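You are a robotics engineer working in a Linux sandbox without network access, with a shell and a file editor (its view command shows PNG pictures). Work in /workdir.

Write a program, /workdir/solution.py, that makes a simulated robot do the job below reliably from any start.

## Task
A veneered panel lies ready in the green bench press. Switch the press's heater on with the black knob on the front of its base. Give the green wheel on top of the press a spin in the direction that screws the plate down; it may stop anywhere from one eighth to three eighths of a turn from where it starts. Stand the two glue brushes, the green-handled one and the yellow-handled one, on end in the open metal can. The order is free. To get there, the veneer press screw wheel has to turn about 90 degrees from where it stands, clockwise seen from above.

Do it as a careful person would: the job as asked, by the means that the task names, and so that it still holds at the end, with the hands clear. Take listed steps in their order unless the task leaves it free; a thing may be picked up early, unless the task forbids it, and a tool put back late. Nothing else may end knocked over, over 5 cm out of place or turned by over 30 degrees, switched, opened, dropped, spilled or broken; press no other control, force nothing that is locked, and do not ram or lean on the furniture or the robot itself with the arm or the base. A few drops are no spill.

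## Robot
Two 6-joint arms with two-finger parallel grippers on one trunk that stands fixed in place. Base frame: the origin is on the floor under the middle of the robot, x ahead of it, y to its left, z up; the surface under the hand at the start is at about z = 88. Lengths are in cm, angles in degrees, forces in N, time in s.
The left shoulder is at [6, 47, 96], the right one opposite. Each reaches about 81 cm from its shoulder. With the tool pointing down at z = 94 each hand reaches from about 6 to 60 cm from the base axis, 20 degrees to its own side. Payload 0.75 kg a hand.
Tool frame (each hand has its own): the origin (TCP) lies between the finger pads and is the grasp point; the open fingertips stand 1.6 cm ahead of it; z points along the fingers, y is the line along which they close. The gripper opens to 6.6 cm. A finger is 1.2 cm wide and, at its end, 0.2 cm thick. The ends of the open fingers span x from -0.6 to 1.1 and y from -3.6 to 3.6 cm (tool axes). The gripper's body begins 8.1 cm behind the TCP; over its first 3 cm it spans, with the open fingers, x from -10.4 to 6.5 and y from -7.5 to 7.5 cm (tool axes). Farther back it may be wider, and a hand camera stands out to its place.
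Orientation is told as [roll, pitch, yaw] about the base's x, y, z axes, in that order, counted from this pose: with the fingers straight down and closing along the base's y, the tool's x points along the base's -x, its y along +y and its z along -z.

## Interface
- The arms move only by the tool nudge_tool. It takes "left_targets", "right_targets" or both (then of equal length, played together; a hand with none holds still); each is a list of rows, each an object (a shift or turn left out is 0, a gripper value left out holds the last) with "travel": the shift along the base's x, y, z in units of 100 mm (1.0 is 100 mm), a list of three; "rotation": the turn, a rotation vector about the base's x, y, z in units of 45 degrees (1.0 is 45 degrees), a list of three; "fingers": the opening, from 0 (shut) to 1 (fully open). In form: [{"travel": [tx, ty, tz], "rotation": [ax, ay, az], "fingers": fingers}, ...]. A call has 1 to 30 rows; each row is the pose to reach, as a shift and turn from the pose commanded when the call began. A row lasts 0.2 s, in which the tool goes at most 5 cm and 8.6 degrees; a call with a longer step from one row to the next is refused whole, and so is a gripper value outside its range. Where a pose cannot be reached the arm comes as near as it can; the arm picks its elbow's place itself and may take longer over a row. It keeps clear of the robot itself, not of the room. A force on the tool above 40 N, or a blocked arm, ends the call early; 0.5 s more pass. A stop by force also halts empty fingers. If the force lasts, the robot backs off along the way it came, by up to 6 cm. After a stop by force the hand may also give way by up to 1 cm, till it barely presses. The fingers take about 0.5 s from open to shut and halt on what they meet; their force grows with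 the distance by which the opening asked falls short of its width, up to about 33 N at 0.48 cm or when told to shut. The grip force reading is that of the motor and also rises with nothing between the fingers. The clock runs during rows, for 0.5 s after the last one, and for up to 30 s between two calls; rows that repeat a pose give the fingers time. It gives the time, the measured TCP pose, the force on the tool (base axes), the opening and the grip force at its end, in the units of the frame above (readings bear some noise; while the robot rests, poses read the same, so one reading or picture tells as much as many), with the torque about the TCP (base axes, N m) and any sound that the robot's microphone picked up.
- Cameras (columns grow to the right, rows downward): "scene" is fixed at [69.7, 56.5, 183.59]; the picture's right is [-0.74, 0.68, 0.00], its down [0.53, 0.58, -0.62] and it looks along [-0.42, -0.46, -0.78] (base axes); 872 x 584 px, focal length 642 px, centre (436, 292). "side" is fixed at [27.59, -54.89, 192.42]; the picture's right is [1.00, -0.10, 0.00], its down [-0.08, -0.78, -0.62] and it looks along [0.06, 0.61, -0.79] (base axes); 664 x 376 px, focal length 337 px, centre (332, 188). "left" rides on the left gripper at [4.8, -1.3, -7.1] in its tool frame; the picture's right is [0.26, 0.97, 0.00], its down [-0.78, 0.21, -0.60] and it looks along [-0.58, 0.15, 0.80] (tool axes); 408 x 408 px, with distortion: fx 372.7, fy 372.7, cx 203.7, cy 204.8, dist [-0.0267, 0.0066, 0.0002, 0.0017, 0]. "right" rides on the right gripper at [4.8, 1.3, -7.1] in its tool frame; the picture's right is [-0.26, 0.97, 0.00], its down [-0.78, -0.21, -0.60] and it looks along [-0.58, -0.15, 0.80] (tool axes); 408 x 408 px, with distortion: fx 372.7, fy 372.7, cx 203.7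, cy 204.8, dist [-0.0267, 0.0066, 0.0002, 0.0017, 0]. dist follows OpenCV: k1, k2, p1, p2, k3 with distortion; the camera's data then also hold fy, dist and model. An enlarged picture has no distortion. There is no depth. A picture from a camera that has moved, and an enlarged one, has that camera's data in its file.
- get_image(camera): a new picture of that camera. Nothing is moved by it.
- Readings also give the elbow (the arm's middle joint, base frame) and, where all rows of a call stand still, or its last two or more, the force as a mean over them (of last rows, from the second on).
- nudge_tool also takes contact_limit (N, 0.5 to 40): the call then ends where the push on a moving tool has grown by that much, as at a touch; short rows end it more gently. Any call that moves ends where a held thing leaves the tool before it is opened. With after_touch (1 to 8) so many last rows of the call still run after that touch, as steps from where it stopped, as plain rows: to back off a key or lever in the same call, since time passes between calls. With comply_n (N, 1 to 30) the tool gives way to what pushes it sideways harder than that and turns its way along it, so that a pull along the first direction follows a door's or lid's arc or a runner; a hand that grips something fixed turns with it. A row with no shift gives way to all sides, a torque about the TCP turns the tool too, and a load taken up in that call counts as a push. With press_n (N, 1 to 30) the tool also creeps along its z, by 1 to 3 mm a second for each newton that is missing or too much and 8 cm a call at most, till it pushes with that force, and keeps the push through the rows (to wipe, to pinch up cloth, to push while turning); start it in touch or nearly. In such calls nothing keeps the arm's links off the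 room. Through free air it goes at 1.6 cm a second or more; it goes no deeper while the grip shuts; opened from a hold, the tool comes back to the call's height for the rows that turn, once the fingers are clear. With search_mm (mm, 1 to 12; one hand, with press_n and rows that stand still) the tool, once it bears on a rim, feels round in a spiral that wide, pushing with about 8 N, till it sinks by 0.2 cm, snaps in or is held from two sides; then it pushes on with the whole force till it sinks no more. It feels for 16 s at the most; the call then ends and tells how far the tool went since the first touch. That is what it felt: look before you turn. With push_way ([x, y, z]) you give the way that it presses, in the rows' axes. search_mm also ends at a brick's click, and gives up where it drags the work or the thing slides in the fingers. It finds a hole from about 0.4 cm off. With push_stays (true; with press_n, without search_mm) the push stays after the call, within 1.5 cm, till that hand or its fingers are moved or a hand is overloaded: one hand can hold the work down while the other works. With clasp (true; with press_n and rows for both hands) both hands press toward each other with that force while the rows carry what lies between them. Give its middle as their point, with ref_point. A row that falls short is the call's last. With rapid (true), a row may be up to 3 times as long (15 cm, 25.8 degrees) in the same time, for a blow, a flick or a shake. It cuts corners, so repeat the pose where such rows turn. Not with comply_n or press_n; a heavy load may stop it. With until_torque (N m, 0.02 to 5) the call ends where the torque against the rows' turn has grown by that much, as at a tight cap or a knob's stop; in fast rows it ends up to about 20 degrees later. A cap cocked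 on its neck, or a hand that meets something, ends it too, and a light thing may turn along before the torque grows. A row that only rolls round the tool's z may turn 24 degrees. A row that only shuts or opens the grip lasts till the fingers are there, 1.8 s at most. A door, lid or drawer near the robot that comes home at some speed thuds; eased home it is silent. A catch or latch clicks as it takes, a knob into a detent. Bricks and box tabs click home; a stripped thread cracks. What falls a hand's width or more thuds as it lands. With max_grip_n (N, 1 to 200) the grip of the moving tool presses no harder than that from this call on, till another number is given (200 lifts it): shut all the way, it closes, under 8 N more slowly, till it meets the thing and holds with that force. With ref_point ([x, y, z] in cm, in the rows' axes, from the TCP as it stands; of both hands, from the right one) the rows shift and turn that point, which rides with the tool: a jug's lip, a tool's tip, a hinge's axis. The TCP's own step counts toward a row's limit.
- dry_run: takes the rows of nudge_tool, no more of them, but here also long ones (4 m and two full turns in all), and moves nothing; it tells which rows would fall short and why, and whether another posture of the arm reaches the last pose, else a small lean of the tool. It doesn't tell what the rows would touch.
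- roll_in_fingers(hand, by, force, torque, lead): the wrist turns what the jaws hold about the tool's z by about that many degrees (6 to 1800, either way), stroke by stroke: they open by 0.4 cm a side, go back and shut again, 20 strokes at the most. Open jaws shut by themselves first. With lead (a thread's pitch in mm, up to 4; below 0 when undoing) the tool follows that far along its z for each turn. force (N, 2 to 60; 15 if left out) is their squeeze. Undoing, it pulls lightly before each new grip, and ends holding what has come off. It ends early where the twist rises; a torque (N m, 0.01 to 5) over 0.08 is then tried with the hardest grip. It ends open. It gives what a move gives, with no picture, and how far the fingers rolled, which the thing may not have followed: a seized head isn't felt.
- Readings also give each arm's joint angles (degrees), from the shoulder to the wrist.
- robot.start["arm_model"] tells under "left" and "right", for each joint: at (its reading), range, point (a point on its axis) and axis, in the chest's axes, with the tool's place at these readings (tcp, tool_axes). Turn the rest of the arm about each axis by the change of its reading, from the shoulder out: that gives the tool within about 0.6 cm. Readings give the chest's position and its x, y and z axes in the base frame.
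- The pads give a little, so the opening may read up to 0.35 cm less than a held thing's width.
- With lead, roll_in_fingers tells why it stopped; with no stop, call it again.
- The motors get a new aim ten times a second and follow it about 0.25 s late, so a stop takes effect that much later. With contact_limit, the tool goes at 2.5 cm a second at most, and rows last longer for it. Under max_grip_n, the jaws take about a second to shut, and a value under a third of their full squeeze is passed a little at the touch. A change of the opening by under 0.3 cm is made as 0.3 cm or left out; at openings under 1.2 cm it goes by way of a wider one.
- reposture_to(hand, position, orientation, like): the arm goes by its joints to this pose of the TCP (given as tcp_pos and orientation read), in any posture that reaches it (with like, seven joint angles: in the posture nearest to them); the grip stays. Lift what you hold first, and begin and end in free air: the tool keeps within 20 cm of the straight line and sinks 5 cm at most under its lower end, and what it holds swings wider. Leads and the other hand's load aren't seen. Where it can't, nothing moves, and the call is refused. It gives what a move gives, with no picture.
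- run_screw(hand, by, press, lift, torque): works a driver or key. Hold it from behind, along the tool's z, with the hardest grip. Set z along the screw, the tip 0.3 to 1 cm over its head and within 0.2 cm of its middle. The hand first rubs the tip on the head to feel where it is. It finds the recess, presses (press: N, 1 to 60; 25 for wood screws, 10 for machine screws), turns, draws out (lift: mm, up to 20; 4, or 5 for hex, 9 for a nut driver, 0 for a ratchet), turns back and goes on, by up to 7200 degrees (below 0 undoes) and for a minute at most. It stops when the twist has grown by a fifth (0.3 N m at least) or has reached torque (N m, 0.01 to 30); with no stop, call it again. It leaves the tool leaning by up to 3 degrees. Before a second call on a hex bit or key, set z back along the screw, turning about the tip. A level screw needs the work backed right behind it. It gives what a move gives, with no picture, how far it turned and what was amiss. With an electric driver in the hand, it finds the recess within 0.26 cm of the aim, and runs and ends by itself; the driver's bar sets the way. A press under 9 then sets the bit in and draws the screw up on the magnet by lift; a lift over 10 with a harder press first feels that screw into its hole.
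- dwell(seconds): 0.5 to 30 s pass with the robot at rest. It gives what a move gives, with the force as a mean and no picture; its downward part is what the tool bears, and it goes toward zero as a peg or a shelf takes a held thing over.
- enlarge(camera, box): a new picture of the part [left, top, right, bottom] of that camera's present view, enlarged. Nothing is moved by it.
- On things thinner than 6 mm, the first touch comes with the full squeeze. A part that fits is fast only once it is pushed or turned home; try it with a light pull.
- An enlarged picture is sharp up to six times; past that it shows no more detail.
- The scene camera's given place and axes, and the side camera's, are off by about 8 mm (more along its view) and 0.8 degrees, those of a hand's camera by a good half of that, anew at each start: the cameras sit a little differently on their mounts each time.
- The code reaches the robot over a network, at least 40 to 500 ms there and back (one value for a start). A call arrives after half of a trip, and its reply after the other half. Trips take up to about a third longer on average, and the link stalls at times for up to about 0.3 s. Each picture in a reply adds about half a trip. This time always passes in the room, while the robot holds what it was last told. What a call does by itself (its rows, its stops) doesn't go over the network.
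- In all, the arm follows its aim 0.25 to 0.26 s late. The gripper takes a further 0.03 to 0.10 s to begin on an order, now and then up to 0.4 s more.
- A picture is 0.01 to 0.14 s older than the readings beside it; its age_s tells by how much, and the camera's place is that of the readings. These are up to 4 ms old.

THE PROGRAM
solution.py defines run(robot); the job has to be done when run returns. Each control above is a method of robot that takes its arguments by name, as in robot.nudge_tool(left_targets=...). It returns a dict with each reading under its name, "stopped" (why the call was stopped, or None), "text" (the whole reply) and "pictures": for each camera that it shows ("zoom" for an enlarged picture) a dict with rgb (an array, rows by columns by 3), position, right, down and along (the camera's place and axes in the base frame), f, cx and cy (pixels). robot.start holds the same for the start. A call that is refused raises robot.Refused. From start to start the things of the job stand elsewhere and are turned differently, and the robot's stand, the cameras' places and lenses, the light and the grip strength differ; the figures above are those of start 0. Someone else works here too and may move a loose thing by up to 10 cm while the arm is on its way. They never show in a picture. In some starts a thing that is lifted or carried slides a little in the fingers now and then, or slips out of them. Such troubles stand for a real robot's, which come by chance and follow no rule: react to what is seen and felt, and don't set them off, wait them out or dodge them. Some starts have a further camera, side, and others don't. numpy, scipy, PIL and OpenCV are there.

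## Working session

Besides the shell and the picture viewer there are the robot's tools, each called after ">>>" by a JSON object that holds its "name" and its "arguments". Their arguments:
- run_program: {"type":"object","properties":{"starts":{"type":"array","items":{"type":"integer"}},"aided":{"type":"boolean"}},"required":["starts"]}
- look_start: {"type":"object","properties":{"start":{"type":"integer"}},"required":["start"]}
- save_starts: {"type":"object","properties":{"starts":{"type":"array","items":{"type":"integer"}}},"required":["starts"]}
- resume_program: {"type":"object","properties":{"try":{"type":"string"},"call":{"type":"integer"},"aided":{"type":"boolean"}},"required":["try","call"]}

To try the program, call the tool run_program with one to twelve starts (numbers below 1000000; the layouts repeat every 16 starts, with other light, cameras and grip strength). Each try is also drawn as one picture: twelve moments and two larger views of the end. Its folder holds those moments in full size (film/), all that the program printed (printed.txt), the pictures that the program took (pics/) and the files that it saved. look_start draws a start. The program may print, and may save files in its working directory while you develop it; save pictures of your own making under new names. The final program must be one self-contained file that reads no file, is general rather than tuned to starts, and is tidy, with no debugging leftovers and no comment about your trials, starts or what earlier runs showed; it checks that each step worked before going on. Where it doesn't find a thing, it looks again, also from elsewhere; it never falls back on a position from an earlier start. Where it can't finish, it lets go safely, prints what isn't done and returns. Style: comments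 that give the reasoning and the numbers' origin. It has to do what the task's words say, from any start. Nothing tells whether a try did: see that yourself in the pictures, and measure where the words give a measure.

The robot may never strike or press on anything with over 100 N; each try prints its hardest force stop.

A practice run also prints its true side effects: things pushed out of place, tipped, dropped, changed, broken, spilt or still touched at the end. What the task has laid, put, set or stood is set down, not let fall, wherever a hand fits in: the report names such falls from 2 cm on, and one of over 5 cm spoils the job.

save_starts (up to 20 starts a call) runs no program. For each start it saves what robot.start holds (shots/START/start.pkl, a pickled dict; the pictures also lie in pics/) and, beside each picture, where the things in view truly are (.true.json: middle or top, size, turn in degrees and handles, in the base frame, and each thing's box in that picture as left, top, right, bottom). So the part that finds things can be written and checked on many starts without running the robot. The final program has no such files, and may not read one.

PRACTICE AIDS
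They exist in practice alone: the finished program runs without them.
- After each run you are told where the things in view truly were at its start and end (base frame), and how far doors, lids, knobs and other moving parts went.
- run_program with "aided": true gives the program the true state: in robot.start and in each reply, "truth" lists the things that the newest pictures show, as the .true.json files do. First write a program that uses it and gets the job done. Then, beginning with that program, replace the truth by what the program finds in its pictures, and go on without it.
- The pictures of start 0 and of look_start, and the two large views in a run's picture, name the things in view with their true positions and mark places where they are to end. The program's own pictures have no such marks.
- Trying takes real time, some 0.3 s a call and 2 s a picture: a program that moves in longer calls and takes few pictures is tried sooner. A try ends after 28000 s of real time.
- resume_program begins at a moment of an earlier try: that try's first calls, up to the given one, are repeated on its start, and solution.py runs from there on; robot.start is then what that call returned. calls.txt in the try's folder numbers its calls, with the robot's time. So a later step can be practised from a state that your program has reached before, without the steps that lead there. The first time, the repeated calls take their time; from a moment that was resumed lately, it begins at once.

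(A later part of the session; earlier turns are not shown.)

```bash
cd /workdir && ls && wc -l src/* && cat mk.sh && cat ed.py && cat src/a_head.py
```

```text
__pycache__
crop.py
ctx.sh
e1.py
e2.py
e3.py
e4.py
e5.py
e6.py
ed.py
ev.sh
final.py
kin.py
lib0.py
lib1.py
meas.py
mk.sh
mont.py
my
pics
plan1.py
runs
shots
solution.py
src
src_016
start0
summ.py
t1.py
t10.py
t11.py
t12.py
t13.py
t14.py
t15.py
t16.py
t17.py
t18.py
t19.py
t2.py
t20.py
t21.py
t22.py
t3.py
t4.py
t5.py
t6.py
t7.py
t8.py
t9.py
tile.py
tr.sh
tv.py
vis1.py
vis2.py
vis3.py
  131 src/a_head.py
  393 src/b_vision.py
  291 src/c_arm.py
  215 src/d_job.py
  451 src/e_brush.py
   72 src/z_dev.py
 1553 total
#!/bin/bash
cd /workdir; cat src/[a-y]_*.py > final.py
if [ "$1" = final ]; then cp final.py solution.py; else cat final.py src/z_dev.py > solution.py; echo "PARTS='${1:-wkb}'" >> solution.py; fi
python3 -m py_compile solution.py && wc -l solution.py
def sub(path, old, new):
    s=open(path).read(); assert s.count(old)==1,(path,old[:60],s.count(old)); open(path,'w').write(s.replace(old,new))
def between(path, a, b, new):
    s=open(path).read(); i=s.index(a); j=s.index(b,i) if b else len(s); open(path,'w').write(s[:i]+new+s[j:])
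H,V,A,J,B,Z=('src/%s.py'%n for n in ('a_head','b_vision','c_arm','d_job','e_brush','z_dev'))
"""Turn the veneer press's wheel, switch its heater on and stand two glue brushes in the can.

The fixed cameras are a few centimetres off at the bench, and the hand lies up to 2 cm and
6 degrees from where its motors read it. So the fixed cameras only tell where to look. Each
grasp is aimed with the hand's own camera, from nearly the posture of the grasp, where the same
error lies on camera and fingers and drops out. Heights are found by touch.

Lengths are in cm, angles in degrees. A pose is (place of the TCP, matrix of the tool's axes).
"""
import functools
from collections import namedtuple

import cv2
import numpy as np

EX, EY, EZ = np.eye(3)
BENCH = 88.0  # from the task

# Sizes of the things, measured in enlarged pictures.
WHEEL_Z, RIM_RADIUS, RIM_TUBE = 122.3, 10.2, 0.8  # middle line and half thickness of the rim
CRANK_RADIUS, CRANK_HEIGHT = 7.2, 5.5  # the wheel's black handle: from the hub, over the rim
KNOB_FROM_WHEEL = np.array([-15.0, 13.0, -30.7])  # to the middle of the knob's white plate
PLATE_HALF = 2.5
KNOB_FRONT = 2.7  # the knob's bar stands out this far from the plate
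KNOB_ON = 45.0  # the pointer stands at -45 for off and at its stop, +45, for on
CAN_RADIUS, CAN_MOUTH = 6.0, 5.75  # outer and inner edge of the rim
CAN_FLOOR, CAN_TOP = BENCH + 0.5, BENCH + 11.0
BRUSH_LENGTH, HANDLE_LENGTH = 19.5, 13.0  # then 3 cm of ferrule and 3.5 cm of bristles
BRUSH_Z = BENCH + 0.6  # axis of a lying brush
HANDLE_HALF = {"green": 0.70, "yellow": 0.80}  # half the handles' widths
HANDLE_LEVEL = {"green": 0.15, "yellow": 0.7}  # a handle's layer is above this, wood's is below
HANDLE_HEIGHT, HANDLE_ROUND = 1.0, 0.35  # and the radius of their edges


class Trouble(Exception):
    """An attempt cannot go on; the text tells why."""


# ---------------------------------------------------------------------------------- geometry

def turn(vector):
    """Matrix of a rotation vector in degrees."""
    return cv2.Rodrigues(np.radians(np.asarray(vector, float)))[0]


def turn_between(start, end):
    """Rotation vector, in degrees, that takes one set of axes to another."""
    return np.degrees(cv2.Rodrigues(end @ start.T)[0].ravel())


def unit(vectors):
    return vectors / np.linalg.norm(vectors, axis=-1, keepdims=True)


def heading(azimuth):
    """Level unit vector(s) for azimuth(s) counted from +x toward +y."""
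    a = np.radians(azimuth)
    return np.stack([np.cos(a), np.sin(a), np.zeros_like(a)], -1)


def azimuth_of(vector):
    return np.degrees(np.arctan2(vector[1], vector[0]))


def wrap(angle):
    return (angle + 180) % 360 - 180


def at_height(point, z):
    return np.array([point[0], point[1], z])


def level_distance(a, b):
    return np.hypot(a[0] - b[0], a[1] - b[1])


def tool_axes(azimuth, tilt):
    """Fingers tilted from straight down toward an azimuth, the camera on their near side."""
    return turn(EZ * azimuth) @ turn(-EY * tilt) @ np.diag([-1.0, 1.0, -1.0])


def overhand_axes(azimuth, tilt):
    """The same with the camera on the far side, which is on top of tilted fingers."""
    return tool_axes(azimuth, tilt) @ turn(EZ * 180)


def carried(pose, points):
    """Base-frame places of points that are given in the tool frame."""
    return pose[0] + points @ pose[1].T


def shifted(pose, by):
    return pose[0] + by, pose[1]


def lattice(xs, ys, zs):
    return np.array([(x, y, z) for x in xs for y in ys for z in zs], float)


def raster(centre, across, down, reach, step):
    """A square raster of points in the plane that two unit vectors span."""
    ticks = np.arange(-reach, reach + step / 2, step)
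    return centre + ticks[None, :, None] * across + ticks[:, None, None] * down


# ------------------------------------------------------------------------- shape of the hand

# Sections of a finger as (z, x from, x to, y from, y to; y from its pad), and the hull of rail,
# camera, motor and wrist: from the task's figures and from pictures of the hand.
FINGER = ((1.6, -0.2, 0.85, 0.0, 0.15), (-0.5, -0.9, 1.3, 0.1, 0.95), (-2.5, -1.5, 1.9, 0.3, 1.8),
          (-5.0, -2.4, 2.7, 0.5, 2.6))
HAND_BODY = np.concatenate([
    lattice((-1.8, 2.0), np.linspace(-7.5, 7.5, 7), (-8.1, -10.8)),
    lattice((4.8, 6.5), (-2.5, 0.0, 2.5), (-7.0, -9.0)),
    lattice((-10.4,), (-2.2, 2.2), (-9.5,)), lattice((-11.8,), (-2.2, 2.2), (-12.0,)),
    lattice((-7.0,), (-2.2, 2.2), (-11.3, -14.0)),
    lattice((-4.0, 3.0), (-3.5, 3.5), (-14.0, -18.0, -22.0))])
FULLY_OPEN = 6.6
PAD = np.array([0.3, 0.0, 1.1])  # middle of the fingertips' pads


def finger_points(opening, side):
    return np.array([(x, side * (opening / 2 + out), z) for z, x0, x1, y0, y1 in FINGER
                     for x in (x0, x1) for out in (y0, y1)])


@functools.lru_cache(None)
def hand_points(opening):
    return np.concatenate([finger_points(opening, 1), finger_points(opening, -1), HAND_BODY])
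```

```bash
cd /workdir && cat src/c_arm.py
```

```text
# ------------------------------------------------------------------------------ what is where

def gap_to_cylinder(points, axis, radius, bottom, top):
    out = np.hypot(points[:, 0] - axis[0], points[:, 1] - axis[1]) - radius
    over = np.maximum(points[:, 2] - top, bottom - points[:, 2])
    return (np.hypot(np.maximum(out, 0), np.maximum(over, 0))
            + np.minimum(np.maximum(out, over), 0)).min()


def gap_to_box(points, half_x, half_y, top):
    out = np.c_[abs(points[:, :2]) - [half_x, half_y], points[:, 2] - top]
    return (np.linalg.norm(np.maximum(out, 0), axis=1) + np.minimum(out.max(1), 0)).min()


def gap_to_brush(points, brush):
    along = np.clip((points - brush.centre) @ brush.way, -BRUSH_LENGTH / 2, BRUSH_LENGTH / 2)
    return np.linalg.norm(points - brush.centre - along[:, None] * brush.way, axis=1).min() - 0.9


class Room:
    """The latest known places of the things, and how far points are from them."""

    def __init__(self):
        self.wheel = None
        self.crank_start = None  # azimuth of the wheel's handle in each camera, before it is turned
        self.can = None
        self.lying = {}
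        self.standing = {}
        self.seen_standing = set()

    def move_can(self, place):
        """Note a new place of the can; what stands in it goes along."""
        place = at_height(place, CAN_TOP)
        self.standing = {colour: Brush(brush.centre + place - self.can, brush.way)
                         for colour, brush in self.standing.items()}
        self.can = place

    def press_gap(self, points):
        if self.wheel is None:
            return np.inf
        local = points - at_height(self.wheel, 0)
        # Base, platen, frame, and the wheel with its handle.
        return min(gap_to_box(local, 15, 19, 96), gap_to_box(local, 13, 15, 105),
                   gap_to_box(local, 3.5, 20.5, 121),
                   gap_to_cylinder(points, self.wheel, 11.2, 120.5, 129))

    def can_gap(self, points):
        if self.can is None:
            return np.inf
        return gap_to_cylinder(points, self.can, CAN_RADIUS, 0, CAN_TOP)

    def standing_gap(self, points):
        return min((gap_to_brush(points, brush) for brush in self.standing.values()),
                   default=np.inf)

    def gap(self, points):
        return min(self.press_gap(points), self.can_gap(points), self.standing_gap(points))


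# -------------------------------------------------------------------------------------- arms

# From robot.start["arm_model"]: lengths of upper arm, forearm and hand, the angle by which the
# upper arm leads its joint's reading, and the ranges of the six joints.
UPPER_ARM, FOREARM, HAND, LEAD = 30.59, 30.0, 20.0, 11.27
JOINT_LOW = np.array([-175, -104, 2, -175, -105, -175.0])
JOINT_HIGH = np.array([175, 70, 178, 175, 126, 175.0])
ROW_SHIFT, ROW_TURN, CALL_ROWS = 3.5, 7.5, 30  # a row may take 5 cm and 8.6 degrees
NOTHING = np.zeros((0, 3))


class Arm:
    """Kinematics, moves and the camera of one arm."""

    def __init__(self, robot, side):
        self.robot, self.side = robot, side
        self.mirror = 1 if side == "right" else -1
        self.shoulder = np.array([6.0, -47.0 * self.mirror, 96.0])
        self.reply = robot.start
        self.home = self.pose
        self.load = NOTHING  # points of what the fingers hold, in the tool frame
        self.finger_views = [(Picture(robot.start["pictures"][side]), self.pose)]
        self.camera_shift = camera_shift(self.finger_views)

    @property
    def pose(self):
        roll, pitch, yaw = self.reply[self.side + "_orientation"]
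        axes = turn(EZ * yaw) @ turn(EY * pitch) @ turn(EX * roll) @ tool_axes(0, 0)
        return np.array(self.reply[self.side + "_tcp_pos"], float), axes

    @property
    def joints(self):
        return np.array(self.reply[self.side + "_joint angles"], float)[[0, 1, 3, 4, 5, 6]]

    @property
    def opening(self):
        return self.reply[self.side + "_grip_width"]

    def pose_at(self, q):
        upper, fore = np.radians([q[1] + LEAD, q[1] + q[2]])
        swing = turn(EZ * q[0] * self.mirror)
        axes = (swing @ turn(EY * (q[1] + q[2])) @ turn(EZ * q[3] * self.mirror)
                @ turn(EY * q[4]) @ turn(EZ * q[5] * self.mirror))
        wrist = swing @ [UPPER_ARM * np.sin(upper) + FOREARM * np.sin(fore), 0,
                         UPPER_ARM * np.cos(upper) + FOREARM * np.cos(fore)]
        return self.shoulder + wrist + HAND * axes[:, 2], axes

    def forearm(self, q):
        """Points on the underside and the flanks of the forearm, which is about 8 cm thick."""
        upper, fore = np.radians([q[1] + LEAD, q[1] + q[2]])
        axis = (UPPER_ARM * np.array([np.sin(upper), 0, np.cos(upper)])
                + np.linspace(0, FOREARM, 9)[:, None, None] * [np.sin(fore), 0, np.cos(fore)])
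        points = axis + 4 * np.array([EY, -EY, [np.cos(fore), 0, -np.sin(fore)]])
        return self.shoulder + points.reshape(-1, 3) @ turn(EZ * q[0] * self.mirror).T

    def forearm_gap(self, room, *poses):
        return room.gap(np.concatenate([self.forearm(self.joints_for(pose)) for pose in poses]))

    def joints_for(self, pose):
        """Joint angles with the elbow up and the wrist bent as at the start, or None."""
        wrist = pose[0] - HAND * pose[1][:, 2] - self.shoulder
        span = np.linalg.norm(wrist)
        if not 5 < span < UPPER_ARM + FOREARM:
            return None
        swing = azimuth_of(wrist)
        upper = np.degrees(
            np.arctan2(np.hypot(wrist[0], wrist[1]), wrist[2])
            - np.arccos((UPPER_ARM ** 2 + span ** 2 - FOREARM ** 2) / (2 * UPPER_ARM * span)))
        bend = np.degrees(
            np.arccos((span ** 2 - UPPER_ARM ** 2 - FOREARM ** 2) / (2 * UPPER_ARM * FOREARM)))
        rest = (turn(EZ * swing) @ turn(EY * (upper + bend))).T @ pose[1]
        q = np.array([swing * self.mirror, upper - LEAD, bend + LEAD,
                      self.mirror * azimuth_of(rest[:, 2]),
                      np.degrees(np.arccos(np.clip(rest[2, 2], -1, 1))),
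                      self.mirror * azimuth_of([-rest[2, 0], rest[2, 1]])])
        return q if min((q - JOINT_LOW).min(), (JOINT_HIGH - q).min()) > 5 else None

    def strain(self, *poses):
        """How awkward a run of poses is: 0 is easy, infinite is out of reach.

        A stretched elbow turns the joints' friction into large force readings, and a straight
        wrist has to spin round for small moves.
        """
        qs = [self.joints_for(pose) for pose in poses]
        if any(q is None or q[2] < 33 or q[4] < 10 for q in qs):
            return np.inf
        leap = abs(np.diff(qs, axis=0)).max(initial=0)
        if leap > 90:
            return np.inf
        return leap / 60 + max(max(0, 55 - q[2]) / 10 + max(0, 30 - q[4]) / 10
                               + max(0, q[4] - 112) / 10 + max(0, abs(q[3]) - 140) / 15
                               + max(0, abs(q[5]) - 155) / 10 for q in qs)

    def follow(self, poses, opening=None, rest=0, step=ROW_SHIFT, **options):
        """Go through poses; False if the robot stopped on the way.

        Rows count from the last command, and are given here from the measured pose. So what the
        soft joints fell short by is added to the command.
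        """
        path = [self.pose]
        for place, axes in poses:
            last_place, last_axes = path[-1]
            shift, swing = place - last_place, turn_between(last_axes, axes)
            count = int(max(np.linalg.norm(shift) / step, np.linalg.norm(swing) / ROW_TURN)) + 1
            path += [(last_place + shift * k / count, turn(swing * k / count) @ last_axes)
                     for k in range(1, count + 1)]
        path += [path[-1]] * rest
        for first in range(0, len(path) - 1, CALL_ROWS):
            base_place, base_axes = path[first]
            rows = [{"travel": ((place - base_place) / 10).tolist(),
                     "rotation": (turn_between(base_axes, axes) / 45).tolist()}
                    for place, axes in path[first + 1:first + 1 + CALL_ROWS]]
            if opening is not None:
                rows[0]["fingers"] = opening / FULLY_OPEN
            self.reply = self.robot.nudge_tool(**{self.side + "_targets": rows}, **options)
            if self.reply["stopped"]:
                return False
        return True

    def go(self, *poses, **options):
        """A move through free air, where a stop means trouble."""
        if not self.follow(poses, **options):
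            raise Trouble(self.reply["stopped"])

    def settle(self, pose, within):
        for _ in range(3):
            if np.linalg.norm(self.pose[0] - pose[0]) > within:
                self.go(pose, step=1.0, rest=1)

    def set_fingers(self, opening, **options):
        self.follow([self.pose], opening, rest=2, **options)

    def travel(self, pose, room, opening=None):
        """A long move, even in the joints, and bowed out where that would pass too near things."""
        start, end = self.joints, self.joints_for(pose)
        if end is None:
            raise Trouble("out of reach")
        hull = np.concatenate([hand_points(FULLY_OPEN), self.load])

        def joint_path(bow, count):
            t = np.linspace(0, 1, count)[:, None]
            return start + t * (end - start) + 4 * t * (1 - t) * bow

        def gap(q):
            if min((q - JOINT_LOW).min(), (JOINT_HIGH - q).min(), q[2] - 25, q[4] - 5) < 0:
                return -np.inf
            points = carried(self.pose_at(q), hull)
            over_clutter = points[:, 2].min() - BENCH - 8
            return min(room.gap(np.concatenate([points, self.forearm(q)])), over_clutter)

        wanted = min(4.0, gap(start), gap(end)) - 0.5
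        bows = np.random.default_rng(0).normal(size=(150, 6)) * [15, 15, 15, 25, 15, 25]
        best = (-np.inf, np.zeros(6))
        for bow in bows * np.linspace(0, 1.2, len(bows))[:, None]:
            least = min(gap(q) for q in joint_path(bow, 25)[1:-1])
            best = max(best, (least, bow), key=lambda entry: entry[0])
            if least >= wanted:
                break
        poses = [self.pose]
        for between in map(self.pose_at, joint_path(best[1], 300)):
            if (np.linalg.norm(between[0] - poses[-1][0]) > 0.85 * ROW_SHIFT
                    or np.linalg.norm(turn_between(poses[-1][1], between[1])) > 0.85 * ROW_TURN):
                poses.append(between)
        self.go(*poses[1:], pose, opening=opening)

    def snap(self):
        """A picture of the hand's camera, with that camera's true place."""
        data = self.robot.get_image(camera=self.side)["pictures"][self.side]
        if len(self.finger_views) < 3 and self.opening > FULLY_OPEN - 0.1:
            self.finger_views.append((Picture(data), self.pose))
            self.camera_shift = camera_shift(self.finger_views)
        return Picture(data, self.pose[1] @ self.camera_shift)

    def blanked(self, picture):
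        """The picture without the fingers and what they hold."""
        for points in (finger_points(self.opening, 1), finger_points(self.opening, -1), self.load):
            if len(points):
                picture.hide(carried(self.pose, points))
        return picture

    def look(self):
        return self.blanked(self.snap())

    def aimed(self, target, axes, sight, distance):
        """The pose with these axes whose camera sees a place along a line of the tool frame."""
        return target - axes @ (np.array([4.8, 1.3 * self.mirror, -7.1]) + distance * unit(sight)), axes

    def view_pose(self, target, room, views):
        """The easiest free pose that shows a place between the open fingertips, or None.

        views are the tool's axes to choose from, the best first.
        """
        sight = np.array([-0.48, -0.14 * self.mirror, 0.87])
        options = []
        for rank, axes in enumerate(views):
            for nearer in (0.0, 4.0, 8.0):
                pose = self.aimed(target, axes, sight, 37 - nearer)
                strain, points = self.strain(pose), carried(pose, hand_points(FULLY_OPEN))
                if strain < np.inf and min(room.gap(points), self.forearm_gap(room, pose),
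                                           points[:, 2].min() - BENCH - 8) > 4:
                    options.append((strain + 0.7 * rank + nearer / 4, pose))
        return min(options, key=lambda entry: entry[0], default=(np.inf, None))[1]

    def withdraw(self):
        """Loosen the grip and leave whatever the hand is near, back along the fingers."""
        self.load = NOTHING
        self.set_fingers(max(self.opening, 3.3), max_grip_n=200)
        place, axes = self.pose
        self.follow([(place - 8 * axes[:, 2] + 2 * EZ, axes)], step=1.5)

    def park(self, room):
        """Back to where the arm started; if the way is barred, it stays clear where it is."""
        try:
            if np.linalg.norm(self.pose[0] - self.home[0]) > 3:
                self.travel(self.home, room, FULLY_OPEN)
        except Trouble:
            self.withdraw()

    def feel_down(self, depth):
        """Creep down until the hand bears on something; False if it finds nothing that deep.

        The joints' friction would set off a stop on force, whereas pressing leaves it out.
        """
        start = self.pose[0][2]
        while start - self.pose[0][2] < depth:
            before = self.pose[0][2]
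            self.follow([self.pose], rest=7, press_n=6, push_way=[0, 0, -1])
            if before - self.pose[0][2] < 0.2:
                return True
        return False
```

```bash
cd /workdir && cat src/d_job.py
```

```text
# -------------------------------------------------------------------------- the whole bench

def fixed_pictures(robot):
    return {name: Picture(robot.get_image(camera=name)["pictures"][name])
            for name in ("scene", "side") if name in robot.start["pictures"]}


def overviews(arm, room):
    """Pictures by camera: the fixed ones, these with the arm out of their way, then the hand's."""
    yield fixed_pictures(arm.robot)
    arm.travel(arm.home, room, FULLY_OPEN)
    yield fixed_pictures(arm.robot)
    for azimuth in arm.mirror * np.array([25, 55, 0]):
        place = arm.shoulder + 36 * heading(azimuth) + 44 * EZ  # higher than anything on the bench
        arm.travel((place, overhand_axes(azimuth, 80)), room, FULLY_OPEN)
        yield {arm.side: arm.look()}


def agreed(findings, least_score):
    """Mean of the best-scoring place and of those that agree with it, or None."""
    best, best_score = max(findings, key=lambda entry: entry[1])
    if best_score < least_score:
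        return None
    return np.mean([place for place, score in findings
                    if score >= least_score and level_distance(place, best) < 7], 0)


def spot_can(pictures, room):
    """Search all over the bench within reach for the can's dark mouth, and note its rough place."""
    can = agreed([find_circle(picture, "dark", np.array([48.0, -5.0, CAN_TOP]), 36,
                              CAN_MOUTH - 0.5, CAN_MOUTH + 0.2)
                  for picture in pictures.values()], 0.55)
    if can is not None:
        room.move_can(can)


def spot_things(arm, room):
    """Rough places of the press and the can, which the arms have to keep clear of."""
    for pictures in overviews(arm, room):
        if room.wheel is None:
            room.wheel = agreed([spot_wheel(picture) for picture in pictures.values()], 0.3)
        if room.can is None:
            spot_can(pictures, room)
        if room.wheel is not None and room.can is not None:
            return
    raise Trouble("the press is not seen" if room.wheel is None else "the can is not seen")


# --------------------------------------------------------------------------------- the wheel

def wheel_state(arm, room):
    """Azimuth of the wheel's handle, and how far clockwise it has come since it was first seen."""
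    for pictures in overviews(arm, room):
        now = {name: crank_azimuth(picture) for name, picture in pictures.items()}
        now = {name: azimuth for name, azimuth in now.items() if azimuth is not None}
        if not now:
            continue
        first = room.crank_start = room.crank_start or now
        start, azimuth = (azimuth_of(heading(list(seen.values())).sum(0)) for seen in (first, now))
        # A camera's own error is the same before and after, and drops out of the difference.
        changes = [wrap(first[name] - now[name]) for name in now if name in first]
        return azimuth, np.mean(changes or wrap(start - azimuth))
    raise Trouble("the wheel's handle is not seen")


def crank_pose(foot, dip, yaw, back=0.0):
    """The nearly level pose with the handle between the pads, or one on the way to that.

    The camera is under the fingers here, so it has to dip more from afar to see the handle.
    """
    axes = tool_axes(yaw, 90 - dip - min(1.3 * back, 30 - dip))
    return foot + (3.8 + 0.25 * back) * EZ - back * heading(yaw) - axes @ [0.3, 0, 0.3], axes


def crank_arc(foot, start, by):
    """Places of the handle's foot as the wheel turns clockwise; the arm trails by 7 degrees."""
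    return foot + CRANK_RADIUS * (heading(start - np.linspace(0, by + 7, CALL_ROWS)) - heading(start))


def crank_poses(arm, arc, dip, yaw):
    """The poses along an arc, as far as the arm reaches them."""
    poses = [crank_pose(foot, dip, yaw) for foot in arc]
    while len(poses) > 1 and arm.strain(*poses) == np.inf:
        poses.pop()
    return poses


def plan_crank(arm, arc):
    """The tool's dip and yaw that reach the most of an arc with the least strain."""
    options = []
    for dip in (15, 10, 5):
        for yaw in (-20, -30, -10):
            poses = crank_poses(arm, arc, dip, yaw)
            options.append((arm.strain(*poses) + abs(yaw + 20) / 10 + 0.6 * (len(arc) - len(poses)),
                            dip, yaw))
    cost, dip, yaw = min(options)
    if cost == np.inf:
        raise Trouble("the wheel's handle is out of reach")
    return dip, yaw


def crank_stroke(arm, room, start, by):
    """Take the handle lightly, so that it can turn in the fingers, and lead it clockwise."""
    foot = room.wheel + CRANK_RADIUS * heading(start)
    dip, yaw = plan_crank(arm, crank_arc(foot, start, by))
    for aside, back in ((0, 13), (0, 17), (5, 15), (-5, 15)):
        guess = foot + aside * heading(yaw + 90)
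        arm.travel(crank_pose(guess, dip, yaw, back), room, FULLY_OPEN)
        seen = find_crank(arm.look(), guess, 4.5)
        if seen is not None:
            break
    else:
        raise Trouble("the hand does not see the wheel's handle")
    arm.go(crank_pose(seen, dip, yaw, 6), rest=1)
    foot = find_crank(arm.look(), seen, 2.4)
    if foot is not None:
        poses = crank_poses(arm, crank_arc(foot, start, by), dip, yaw)
        if arm.follow([shifted(poses[0], 0.4 * EZ)], step=1.5):  # reaching out, the arm sags by that
            arm.set_fingers(0, max_grip_n=10)
            if 1.0 < arm.opening < 2.5:  # the handle is 1.8 cm thick
                arm.follow(poses[1:])
            arm.set_fingers(FULLY_OPEN, max_grip_n=200)
        seen = carried(arm.pose, np.array([0.3, 0, 0.3])) - 3.8 * EZ
    arm.follow([crank_pose(seen, dip, yaw, back) for back in (6, 15)])


def turn_wheel(arm, room):
    azimuth, turned = wheel_state(arm, room)
    if turned < 62:
        crank_stroke(arm, room, azimuth, 90 - turned)
        azimuth, turned = wheel_state(arm, room)
    # The task allows 45 to 135 degrees; the rest is left for the error of the two measurements.
    if not 62 <= turned < 125:
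        raise Trouble(f"it has turned by {turned:.0f} degrees")


# ---------------------------------------------------------------------------------- the knob

def knob_pose(plate, axes, angle, back=0.0, up=0.0):
    """The pads on the sides of the knob's bar, when its pointer stands at that angle.

    The fingers come steeply from above, which keeps the hand's body off the bench, and the
    whole hand swings about the knob's axis.
    """
    tool = axes @ turn(EX * angle) @ tool_axes(0, 40)
    return plate - (KNOB_FRONT - 0.85 + back) * axes[:, 0] + up * EZ - tool @ (PAD - 0.1 * EZ), tool


def see_knob(arm, plate, axes):
    picture = arm.look()
    seen = find_plate(picture, plate, axes)
    if seen is None:
        raise Trouble("the knob's plate is not seen")
    return seen[0], seen[1], pointer_angle(picture, *seen)


def approach_knob(arm, room):
    """Find the plate from afar, from several places if need be."""
    expected = at_height(room.wheel, WHEEL_Z) + KNOB_FROM_WHEEL
    for aside, back, up in ((0, 8, 5), (0, 12, 8), (6, 11, 7), (-6, 11, 7), (12, 11, 7), (-12, 11, 7)):
        guess = expected + aside * EY
        arm.travel(knob_pose(guess, np.eye(3), 0, back, up), room, FULLY_OPEN)
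        seen = find_plate(arm.look(), guess, np.eye(3))
        if seen is not None:
            return seen
    raise Trouble("the heater's knob is not seen")


def twist_knob(arm, plate, axes, start):
    """Grip the bar at its present angle and turn it to its stop."""
    # The hand's error changes by over a centimetre as it swings, so the plate's place is taken
    # at three angles, and the turn follows a parabola through these.
    angles, places = (KNOB_ON, 0.0, -KNOB_ON), []
    for angle in angles:
        arm.go(knob_pose(plate, axes, angle, 3.5, 1.2))
        plate, axes, _ = see_knob(arm, plate, axes)
        places.append(plate)
    parabola = np.polyfit(angles, places, 2)

    def drift(angle):
        return np.array([angle ** 2 - start ** 2, angle - start, 0]) @ parabola

    plate = plate - drift(-KNOB_ON)
    arm.go(knob_pose(plate, axes, start, 3.5, 1.2), knob_pose(plate, axes, start, 1.5, 0.3), opening=4.6)
    plate, axes, _ = see_knob(arm, plate, axes)
    for _ in range(4):
        arm.follow([knob_pose(plate, axes, start)], step=0.7, rest=1)
        plate, axes, _ = see_knob(arm, plate, axes)
        if np.linalg.norm(arm.pose[0] - knob_pose(plate, axes, start)[0]) < 0.3:
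            break
    arm.set_fingers(0)
    if 0.5 < arm.opening < 1.5:  # the bar is 1 cm thick
        arm.follow([knob_pose(plate + drift(angle), axes, angle)
                    for angle in np.linspace(start, KNOB_ON + 1, 30)[1:]], rest=1)
    arm.set_fingers(3.3)
    place, tool = arm.pose
    arm.follow([(place - 3.5 * axes[:, 0] + 1.2 * EZ, tool)])
    return plate + drift(0.0), axes


def switch_heater(arm, room):
    plate, axes = approach_knob(arm, room)
    for attempt in range(5):
        arm.go(knob_pose(plate, axes, 0, 4.5, 2), opening=FULLY_OPEN)
        plate, axes, pointer = see_knob(arm, plate, axes)
        if pointer is None:
            raise Trouble("the knob's pointer is not seen")
        if pointer > KNOB_ON - 6:
            arm.go(knob_pose(plate, axes, 0, 10, 10))
            return
        if attempt < 4:
            plate, axes = twist_knob(arm, plate, axes, max(pointer, -KNOB_ON))
    raise Trouble("the knob does not stay on")
```

```bash
cd /workdir && cat src/e_brush.py
```

```text
# ------------------------------------------------------------------ planning a brush's move

# A brush is gripped `length` from the end that will be its foot: sign is +1 where that is the
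# bristles. The fingers tilt toward the foot, so that they point a little down, not up, once the
# brush is upright; they may also lean sideways, away from something near. The hand comes in
# along the brush, `slope` cm for each cm down, so that the camera sees all of it.
Grip = namedtuple("Grip", "sign length tilt lean slope")
Placing = namedtuple("Placing", "cost azimuth look hover inside down brush")
GRASP_OPENING = 5.0
LOOK_HEIGHTS, LIFT = (15.0, 7.0, 2.5), 13.0


def grasp_pose(brush, grip, height=0.0):
    """The pose that grips a lying brush, or the one that much higher on the way to it."""
    foot = grip.sign * unit(at_height(brush.way, 0))
    leaning = turn(foot * grip.lean)
    axes = leaning @ tool_axes(azimuth_of(foot), grip.tilt)
    point = brush.centre + grip.sign * brush.way * (BRUSH_LENGTH / 2 - grip.length)
    back = grip.slope * max(0.0, height - LOOK_HEIGHTS[-1])
    return point - axes @ PAD + height * leaning[:, 2] - back * foot, axes


def lift_pose(brush, grip, height):
    """Straight up from the grip, so that a brush that slips falls back to where it lay."""
    return grasp_pose(brush, grip._replace(slope=0), height)


def foot_way(grip):
    """Direction from the pads to the held brush's foot, in the tool frame."""
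    return turn(EY * grip.tilt) @ -EX


def held_points(grip):
    along = np.linspace(grip.length - BRUSH_LENGTH, grip.length, 10)[:, None] * foot_way(grip)
    return (PAD + along[:, None] + lattice((-0.6, 0.6), (-0.9, 0.9), (-0.4, 0.4))).reshape(-1, 3)


def can_look_pose(arm, can, azimuth, grip):
    """A pose with the can in the upper corner of the picture, which a held brush leaves free."""
    place, axes = arm.aimed(can, overhand_axes(azimuth, 56), np.array([-0.4, 0.22 * arm.mirror, 1.0]), 33)
    lowest = carried((place, axes), held_points(grip))[:, 2].min()
    return place + max(0.0, CAN_TOP + 3 - lowest) * EZ, axes


def plan_placing(arm, room, grip, azimuths=None, shunned=()):
    """The easiest way to stand a brush that is held so, or None.

    The can's floor is slippery: a foot slides off when the brush leans by more than about 18
    degrees. So the brush goes in near the middle and is then set against the rim, with its foot
    on the same side, where it leans by 9 degrees.
    """
    hull = hand_points(GRASP_OPENING)
    if azimuths is None:
        swings = np.array([-75, -60, -45, -32, -20, -10, 10, 20, 32, 45, 60, 75])
        azimuths = azimuth_of(room.can - arm.shoulder) + swings
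    # Leaning sideways is best, since the opening finger then lowers the brush. Leaning far away
    # from the hand is the last choice, for fingers that would otherwise have to point upward.
    stands = ((90, 2.9, 0), (-90, 2.9, 0), (45, 2.9, 0.4), (-45, 2.9, 0.4), (0, 2.9, 0.8),
              (135, 2.9, 1), (-135, 2.9, 1), (0, -1.0, 4))
    options = []
    for azimuth in azimuths:
        upright = overhand_axes(azimuth, 90 - grip.tilt)
        look = can_look_pose(arm, room.can, azimuth, grip)
        if (any(abs(azimuth - other) < 15 for other in shunned)
                or room.gap(carried(look, np.concatenate([hull, held_points(grip)]))) < 1.5):
            continue
        for side, foot_out, stand_cost in stands:
            outward = heading(azimuth + side)
            foot = at_height(room.can, CAN_FLOOR) + foot_out * outward
            up = unit(room.can + 4.6 * outward - foot)
            axes = turn(unit(np.cross(EZ, up)) * np.degrees(np.arccos(up[2]))) @ upright
            down = foot + grip.length * up - axes @ PAD, axes
            inside = shifted(down, 3.5 * EZ - 2.0 * outward * (foot_out > 0))
            hover = shifted(inside, (CAN_TOP - CAN_FLOOR + 0.5) * EZ)
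            strain = arm.strain(look, hover, down)
            if strain == np.inf:
                continue
            low, middle, high = (carried(pose, hull) for pose in (down, inside, hover))
            gap = min(room.can_gap(low), low[:, 2].min() - BENCH - 4,
                      room.press_gap(np.concatenate([low, high])) - 2,
                      arm.forearm_gap(room, look, down))
            if gap < 0.7:
                continue
            brush = Brush(foot + BRUSH_LENGTH / 2 * up, -grip.sign * up)
            swept = np.concatenate([brush_points(brush) + pose[0] - down[0]
                                    for pose in (down, inside, shifted(inside, 5 * EZ), hover)])
            hand_gap = room.standing_gap(np.concatenate([low, low - 6 * axes[:, 2], middle]))
            # Its top should stay out of the way to a brush that is still to be taken, and it should
            # not be carried toward the bench's edge, where it could fall to the floor.
            free = min((level_distance(foot + BRUSH_LENGTH * up, other.centre)
                        for other in room.lying.values()), default=np.inf)
            cost = (strain + stand_cost + 1.5 * max(0, 2.5 - gap) + 2 * max(0, 3 - hand_gap)
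                    + 1.5 * max(0, 2.5 - room.standing_gap(swept)) + 0.15 * max(0, 22 - free)
                    + 0.06 * max(0, room.can[0] - look[0][0]))
            options.append(Placing(cost, azimuth, look, hover, inside, down, brush))
    return min(options, key=lambda placing: placing.cost, default=None)


def grip_options(arm, room, brush):
    """All grips that the arm reaches and that keep the hand off the things nearby, with costs."""
    fingers = len(hand_points(GRASP_OPENING)) - len(HAND_BODY)
    # At 14.5 cm the pads lie on the handle or on the ferrule, and stay 4 cm over the can's rim.
    lengths = ((1, 14.5, 0), (-1, 14.5, 0), (1, 16.5, 0.8), (1, 12.5, 1.5), (-1, 12.3, 1.5))
    tilts = ((30, 0), (20, 0.3), (38, 0.6), (10, 0.8), (0, 1.5), (-10, 2.5))
    for sign, length, length_cost in lengths:
        for tilt, tilt_cost in tilts:
            full_slope = np.tan(np.radians(tilt + 7)) + 0.35
            for lean in (0, 10, -10, 20, -20, 28, -28):
                for share, slope_cost in ((1, 0), (0.5, 0.7), (0, 1.5)):
                    grip = Grip(sign, length, tilt, lean, share * full_slope)
                    way_in = [grasp_pose(brush, grip, height) for height in LOOK_HEIGHTS + (0,)]
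                    way_in += [lift_pose(brush, grip, height) for height in (7, LIFT)]
                    strain = arm.strain(*way_in)
                    if strain == np.inf:
                        continue
                    arm_gap = arm.forearm_gap(room, *way_in) - 1
                    way_in += [grasp_pose(brush, grip, height) for height in (11, 4.7)]
                    points = np.array([carried(pose, hand_points(GRASP_OPENING)) for pose in way_in])
                    body_gap = points[:, fingers:, 2].min() - BENCH - 1.5
                    points = points.reshape(-1, 3)
                    gap = min([room.gap(points), room.press_gap(points) - 1.5, body_gap, arm_gap]
                              + [gap_to_brush(points, other) + 1.5 for other in room.lying.values()])
                    if gap > 0.3:
                        yield (strain + length_cost + tilt_cost + slope_cost + (lean / 12) ** 2
                               + 2 * max(0, 3 - gap)), grip


def plan_grip(arm, room, brush):
    """The grip that is easiest for taking the brush and standing it together, or None."""
    placings, best = {}, (np.inf, None)
    for cost, grip in sorted(grip_options(arm, room, brush)):
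        if cost >= best[0]:
            break
        key = grip.length, grip.tilt
        if key not in placings:
            placings[key] = plan_placing(arm, room, grip)
        if placings[key] is not None and cost + placings[key].cost < best[0]:
            best = cost + placings[key].cost, grip
    return best[1]


# ------------------------------------------------------------------------------- the brushes

def survey_brush(arm, room, colour, guess):
    """Look at a place from above, and from other sides if need be, for that brush; or None."""
    for swing in (0, 0, 30, -30, 60, -60):
        guess = at_height(guess, BRUSH_Z)
        azimuth = azimuth_of(guess - arm.shoulder) + swing
        pose = arm.view_pose(guess, room, [tool_axes(azimuth, tilt) for tilt in range(0, 61, 10)])
        if pose is None:
            continue
        arm.travel(pose, room, FULLY_OPEN)
        picture = arm.look()
        # Taken from the same picture, the can and the other brush share this brush's error.
        can = find_can(picture, room.can, 12)
        if can is not None:
            room.move_can(can)
        mouth = (room.can if can is None else can) + CAN_RADIUS * heading(np.arange(0, 360, 20.0))
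        picture.hide(np.concatenate([mouth, mouth - (CAN_TOP - BENCH) * EZ]))
        for other in set(HANDLE_HALF) - {colour} - set(room.standing):
            rough, score = spot_brush(picture, other, guess, 20)
            if score > 0.25:
                room.lying[other] = rough
        rough, score = spot_brush(picture, colour, guess, 20)
        if score < 0.2:
            return None
        brush = fit_brush(picture, colour, rough)
        if brush is not None and abs(brush.centre[2] - BRUSH_Z) < 3:
            brush, sureness = pointed_brush(picture, brush)
            if sureness > 0.6 and level_distance(brush.centre, guess) < 12:
                return brush
        guess = rough.centre
    return None


def places_to_look(arm, room, colour):
    """Where the brush was, then where the fixed cameras suggest, then the whole bench."""
    if colour in room.lying:
        yield room.lying.pop(colour).centre
    arm.travel(arm.home, room, FULLY_OPEN)
    pictures = fixed_pictures(arm.robot)
    spot_can(pictures, room)
    hints = [spot_brush(picture, colour, np.array([48.0, -18.0, BRUSH_Z]), 32)
             for picture in pictures.values()]
    for rough, score in sorted(hints, key=lambda hint: -hint[1]):
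        if score > 0.2:
            yield rough.centre
    for reach, azimuths in ((42, (35, 5, 65)), (60, (60, 35, 10))):
        for azimuth in azimuths:
            yield arm.shoulder + reach * heading(arm.mirror * azimuth)


def find_brush(arm, room, colour):
    for guess in places_to_look(arm, room, colour):
        brush = survey_brush(arm, room, colour, guess)
        if brush is not None:
            room.standing.pop(colour, None)
            return brush
    raise Trouble("it is not seen on the bench")


def holds(arm):
    return 0.6 < arm.opening < 2.4  # handles and ferrules are 1.4 to 1.8 cm wide


def see_again(arm, colour, brush, doubt):
    """The brush as the hand sees it now, or None if it lies farther off than doubt explains."""
    picture, rough = arm.look(), brush
    if doubt > 4:  # too far for the outline alone to find its way
        rough = spot_brush(picture, colour, at_height(brush.centre, BRUSH_Z), 8)[0]
        rough = rough if rough.way @ brush.way > 0 else reversed_brush(rough)
    seen = fit_brush(picture, colour, rough)
    if (seen is None or level_distance(seen.centre, brush.centre) > doubt
            or seen.way @ brush.way < np.cos(np.radians(15))):
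        return None
    return seen


def pick_brush(arm, room, colour, brush, grip):
    """Come down on the brush, looking at it all the way, and lift it. Returns the pose over it."""
    arm.travel(grasp_pose(brush, grip, LOOK_HEIGHTS[0]), room, FULLY_OPEN)
    for height, doubt in zip(LOOK_HEIGHTS + (0,), (7.0, 3.5, 2.5, 2.0)):
        if height == 0:
            arm.settle(grasp_pose(brush, grip, 2.0), 0.4)
            arm.feel_down(5.0)
        elif height < LOOK_HEIGHTS[0]:
            arm.go(grasp_pose(brush, grip, height), opening=GRASP_OPENING, step=2.0)
        seen = see_again(arm, colour, brush, doubt)
        if seen is None:
            arm.go(*[grasp_pose(brush, grip, above) for above in LOOK_HEIGHTS[::-1]
                     if above >= height], step=2.0)
            raise Trouble("it does not lie where it was seen")
        brush = seen
    # The lower of the wide open fingers touches first, so the hand sinks again as they narrow.
    arm.set_fingers(2.6)
    arm.feel_down(1.5)
    arm.set_fingers(0)
    if not holds(arm):
        arm.set_fingers(GRASP_OPENING)
        arm.go(lift_pose(brush, grip, LIFT))
        raise Trouble("the fingers missed it")
    arm.load = held_points(grip)
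    over = shifted(arm.pose, LIFT * EZ)
    arm.go(lift_pose(brush, grip, LIFT), step=1.5)
    return over


def unload(arm):
    """Take up what the soft arm would sag by, once the thing that it bears on is let go."""
    arm.follow([shifted(arm.pose, 0.6 * EZ)])


def lay_back(arm, room, over):
    """Put the held brush down where it was taken from."""
    arm.travel(over, room)
    arm.settle(over, 0.5)
    arm.feel_down(LIFT + 3)
    unload(arm)
    arm.set_fingers(3.0)
    arm.load = NOTHING
    arm.go(over)


def look_past_brush(arm, colour, grip):
    """A picture with the held brush blanked, and the grip with the tilt that it has now.

    The brush can only swing between the pads. The camera looks along it, so the place where the
    handle's colour ends tells the angle, however the brush has slid lengthwise.
    """
    if not holds(arm):
        raise Trouble("it slipped out of the fingers")
    picture = arm.snap()
    tilts = grip.tilt + np.arange(-70.0, 45.0)
    end = [grip.length - (BRUSH_LENGTH - HANDLE_LENGTH) * (grip.sign > 0), 0, HANDLE_HEIGHT / 2]
    points = np.array([PAD - turn(EY * tilt) @ end for tilt in tilts])
    points = points + np.linspace(-0.6, 0.6, 7)[:, None, None] * EY
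    shows = (picture.read(colour, carried(arm.pose, points)) > HANDLE_LEVEL[colour]).sum(0) >= 2
    # The stretch without colour has to be long, or a finger's shadow would pass for the end.
    steps = [shows[k:k + 12].mean() - shows[k - 25:k].mean() for k in range(25, len(tilts) - 12)]
    if max(steps) > 0.75:
        grip = grip._replace(tilt=tilts[25 + np.argmax(steps)] - 0.5)
    arm.load = held_points(grip)
    return arm.blanked(picture), grip


def grey_around(picture, place):
    """Whether the inside of the can shows around a place, rather than the bench.

    Red exceeds blue by up to 30 levels in the can, and by 60 or more on the wood.
    """
    wood = picture.read("wood", raster(place, EX, EY, 3.0, 0.25)).ravel()
    return seen_mean(np.sign(42 - wood), 0.03) > -0.2


def lower_into_can(arm, room, colour, grip, placing, sure):
    """Bring the brush's foot to the can's floor; False, and over the can again, if that fails.

    The can may have been moved since the look, so its inside has to show around the foot,
    unless two looks have made sure of its place.
    """
    place, axes = arm.pose
    hover = placing.hover
    arm.go((at_height((place + hover[0]) / 2, max(place[2], hover[0][2]) + 1), axes), hover)
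    picture, now = look_past_brush(arm, colour, grip)
    if abs(now.tilt - grip.tilt) > 7 or not (sure or grey_around(picture, room.can)):
        return False
    # By touch past the rim, which is 4 cm under the foot.
    if not arm.feel_down(6.0) and arm.follow([placing.inside], step=1.0):
        picture, _ = look_past_brush(arm, colour, grip)
        if sure or grey_around(picture, at_height(room.can, CAN_FLOOR + 3.5)):
            beside = shifted(placing.down, 3.0 * EZ)
            arm.follow([beside], step=0.5)
            arm.settle(beside, 0.6)
            if arm.feel_down(8.0) and holds(arm):
                return True
    arm.go((at_height(arm.pose[0], hover[0][2]), hover[1]), step=1.5)
    return False


def let_go(arm, up):
    """Lower the brush onto the rim with the opening finger, then draw back from it."""
    unload(arm)
    place, axes = arm.pose
    for opening in (2.2, 3.2, 4.4, 5.5, FULLY_OPEN):
        arm.set_fingers(opening)
    arm.load = NOTHING
    place = place + 1.2 * axes[:, 1] * (axes[:, 1] @ unit(at_height(up, 0)))
    arm.follow([(place, axes), (place - 2.5 * axes[:, 2], axes)], step=0.5)
    arm.follow([(place - 7 * axes[:, 2] + rise * EZ, axes) for rise in (0, 9)], step=2.0)


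def stand_brush(arm, room, colour, grip):
    """Carry the held brush to the can, look at both, and stand it in there."""
    blind, looks = [], 0
    for _ in range(7):
        placing = plan_placing(arm, room, grip, shunned=blind) or plan_placing(arm, room, grip)
        if placing is None:
            raise Trouble("the can is out of reach")
        arm.travel(placing.look, room)
        planned = grip
        picture, grip = look_past_brush(arm, colour, grip)
        can = find_can(picture, room.can, 12)
        if can is None:
            blind.append(placing.azimuth)
            spot_can(fixed_pictures(arm.robot), room)
            looks = 0
            continue
        moved = level_distance(can, room.can)
        room.move_can(can)
        # Only a look from a posture that suits the can's place and the brush's tilt is exact.
        if moved > 4 or abs(grip.tilt - planned.tilt) > 12:
            looks = 0
            continue
        looks = looks + 1 if moved < 1.5 else 1
        placing = plan_placing(arm, room, grip, [placing.azimuth])
        if placing is not None and lower_into_can(arm, room, colour, grip, placing, looks > 1):
            let_go(arm, -grip.sign * placing.brush.way)
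            room.standing[colour] = placing.brush
            return
    raise Trouble("it cannot be brought into the can")


def see_into_can(arm, room):
    """Note which brushes stand in the can; look from other sides while one is missed there."""
    room.seen_standing = set()
    for swing in (20, -20, 50, -50):
        azimuth = azimuth_of(room.can - arm.shoulder) + swing
        views = [overhand_axes(azimuth, tilt) for tilt in (40, 50, 60, 70)]
        pose = arm.view_pose(room.can, room, views)
        if pose is None:
            continue
        arm.travel(pose, room, FULLY_OPEN)
        picture = arm.look()
        can = find_can(picture, room.can, 12)
        if can is None:
            spot_can(fixed_pictures(arm.robot), room)
            continue
        room.move_can(can)
        for colour in set(HANDLE_HALF) - room.seen_standing:
            brush = find_standing(picture, colour, can)
            if brush is not None:
                room.standing[colour] = Brush(brush.centre + room.can - can, brush.way)
                room.seen_standing.add(colour)
                room.lying.pop(colour, None)
        if room.seen_standing == set(room.standing):
            return


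def move_brush(arm, room, colour):
    """Stand one brush in the can, unless it has been seen standing there."""
    if colour in room.standing and colour not in room.seen_standing:
        see_into_can(arm, room)
    if colour in room.seen_standing:
        return
    brush = find_brush(arm, room, colour)
    grip = plan_grip(arm, room, brush)
    over = None
    try:
        if grip is None:
            raise Trouble("no grip reaches it")
        over = pick_brush(arm, room, colour, brush, grip)
        stand_brush(arm, room, colour, grip)
    except Trouble:
        room.lying[colour] = brush
        if len(arm.load):
            arm.set_fingers(0)
            if holds(arm):
                lay_back(arm, room, over or shifted(arm.pose, 2 * EZ))
            else:  # it fell under the hand: onto the bench, or into the can
                room.lying[colour] = Brush(at_height(arm.pose[0], BRUSH_Z), brush.way)
                arm.withdraw()
                see_into_can(arm, room)
        raise
    see_into_can(arm, room)
    if colour not in room.seen_standing:
        raise Trouble("it is not seen standing in the can")


# ------------------------------------------------------------------------------------ the job

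def achieved(name, step, tries, arm, room):
    """Try a step until it works, drawing back after each trouble, and park the arm."""
    done = False
    for _ in range(tries):
        try:
            step(arm, room)
            done = True
            break
        except (Trouble, arm.robot.Refused) as trouble:
            print(f"Trouble in {name}: {trouble}")
            arm.withdraw()
    arm.park(room)
    return done


def run(robot):
    left, right, room = Arm(robot, "left"), Arm(robot, "right"), Room()
    if not achieved("finding the press and the can", spot_things, 1, left, room):
        achieved("finding the press and the can", spot_things, 1, right, room)
    done = {}
    for name, step, tries in (("turning the wheel", turn_wheel, 5),
                              ("switching the heater on", switch_heater, 3)):
        done[name] = room.wheel is not None and achieved(name, step, tries, left, room)
    # The second round finds nothing to do, unless a brush was in the other's way or came out again.
    names = {colour: f"standing the {colour} brush in the can" for colour in HANDLE_HALF}
    for colour in list(names) * 2:
        if room.can is not None and colour not in room.seen_standing:
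            achieved(names[colour], functools.partial(move_brush, colour=colour), 4, right, room)
    done.update({name: colour in room.seen_standing for colour, name in names.items()})
    undone = [name for name in done if not done[name]]
    print("Not done: " + ", ".join(undone) if undone else "The whole job is done.")
```

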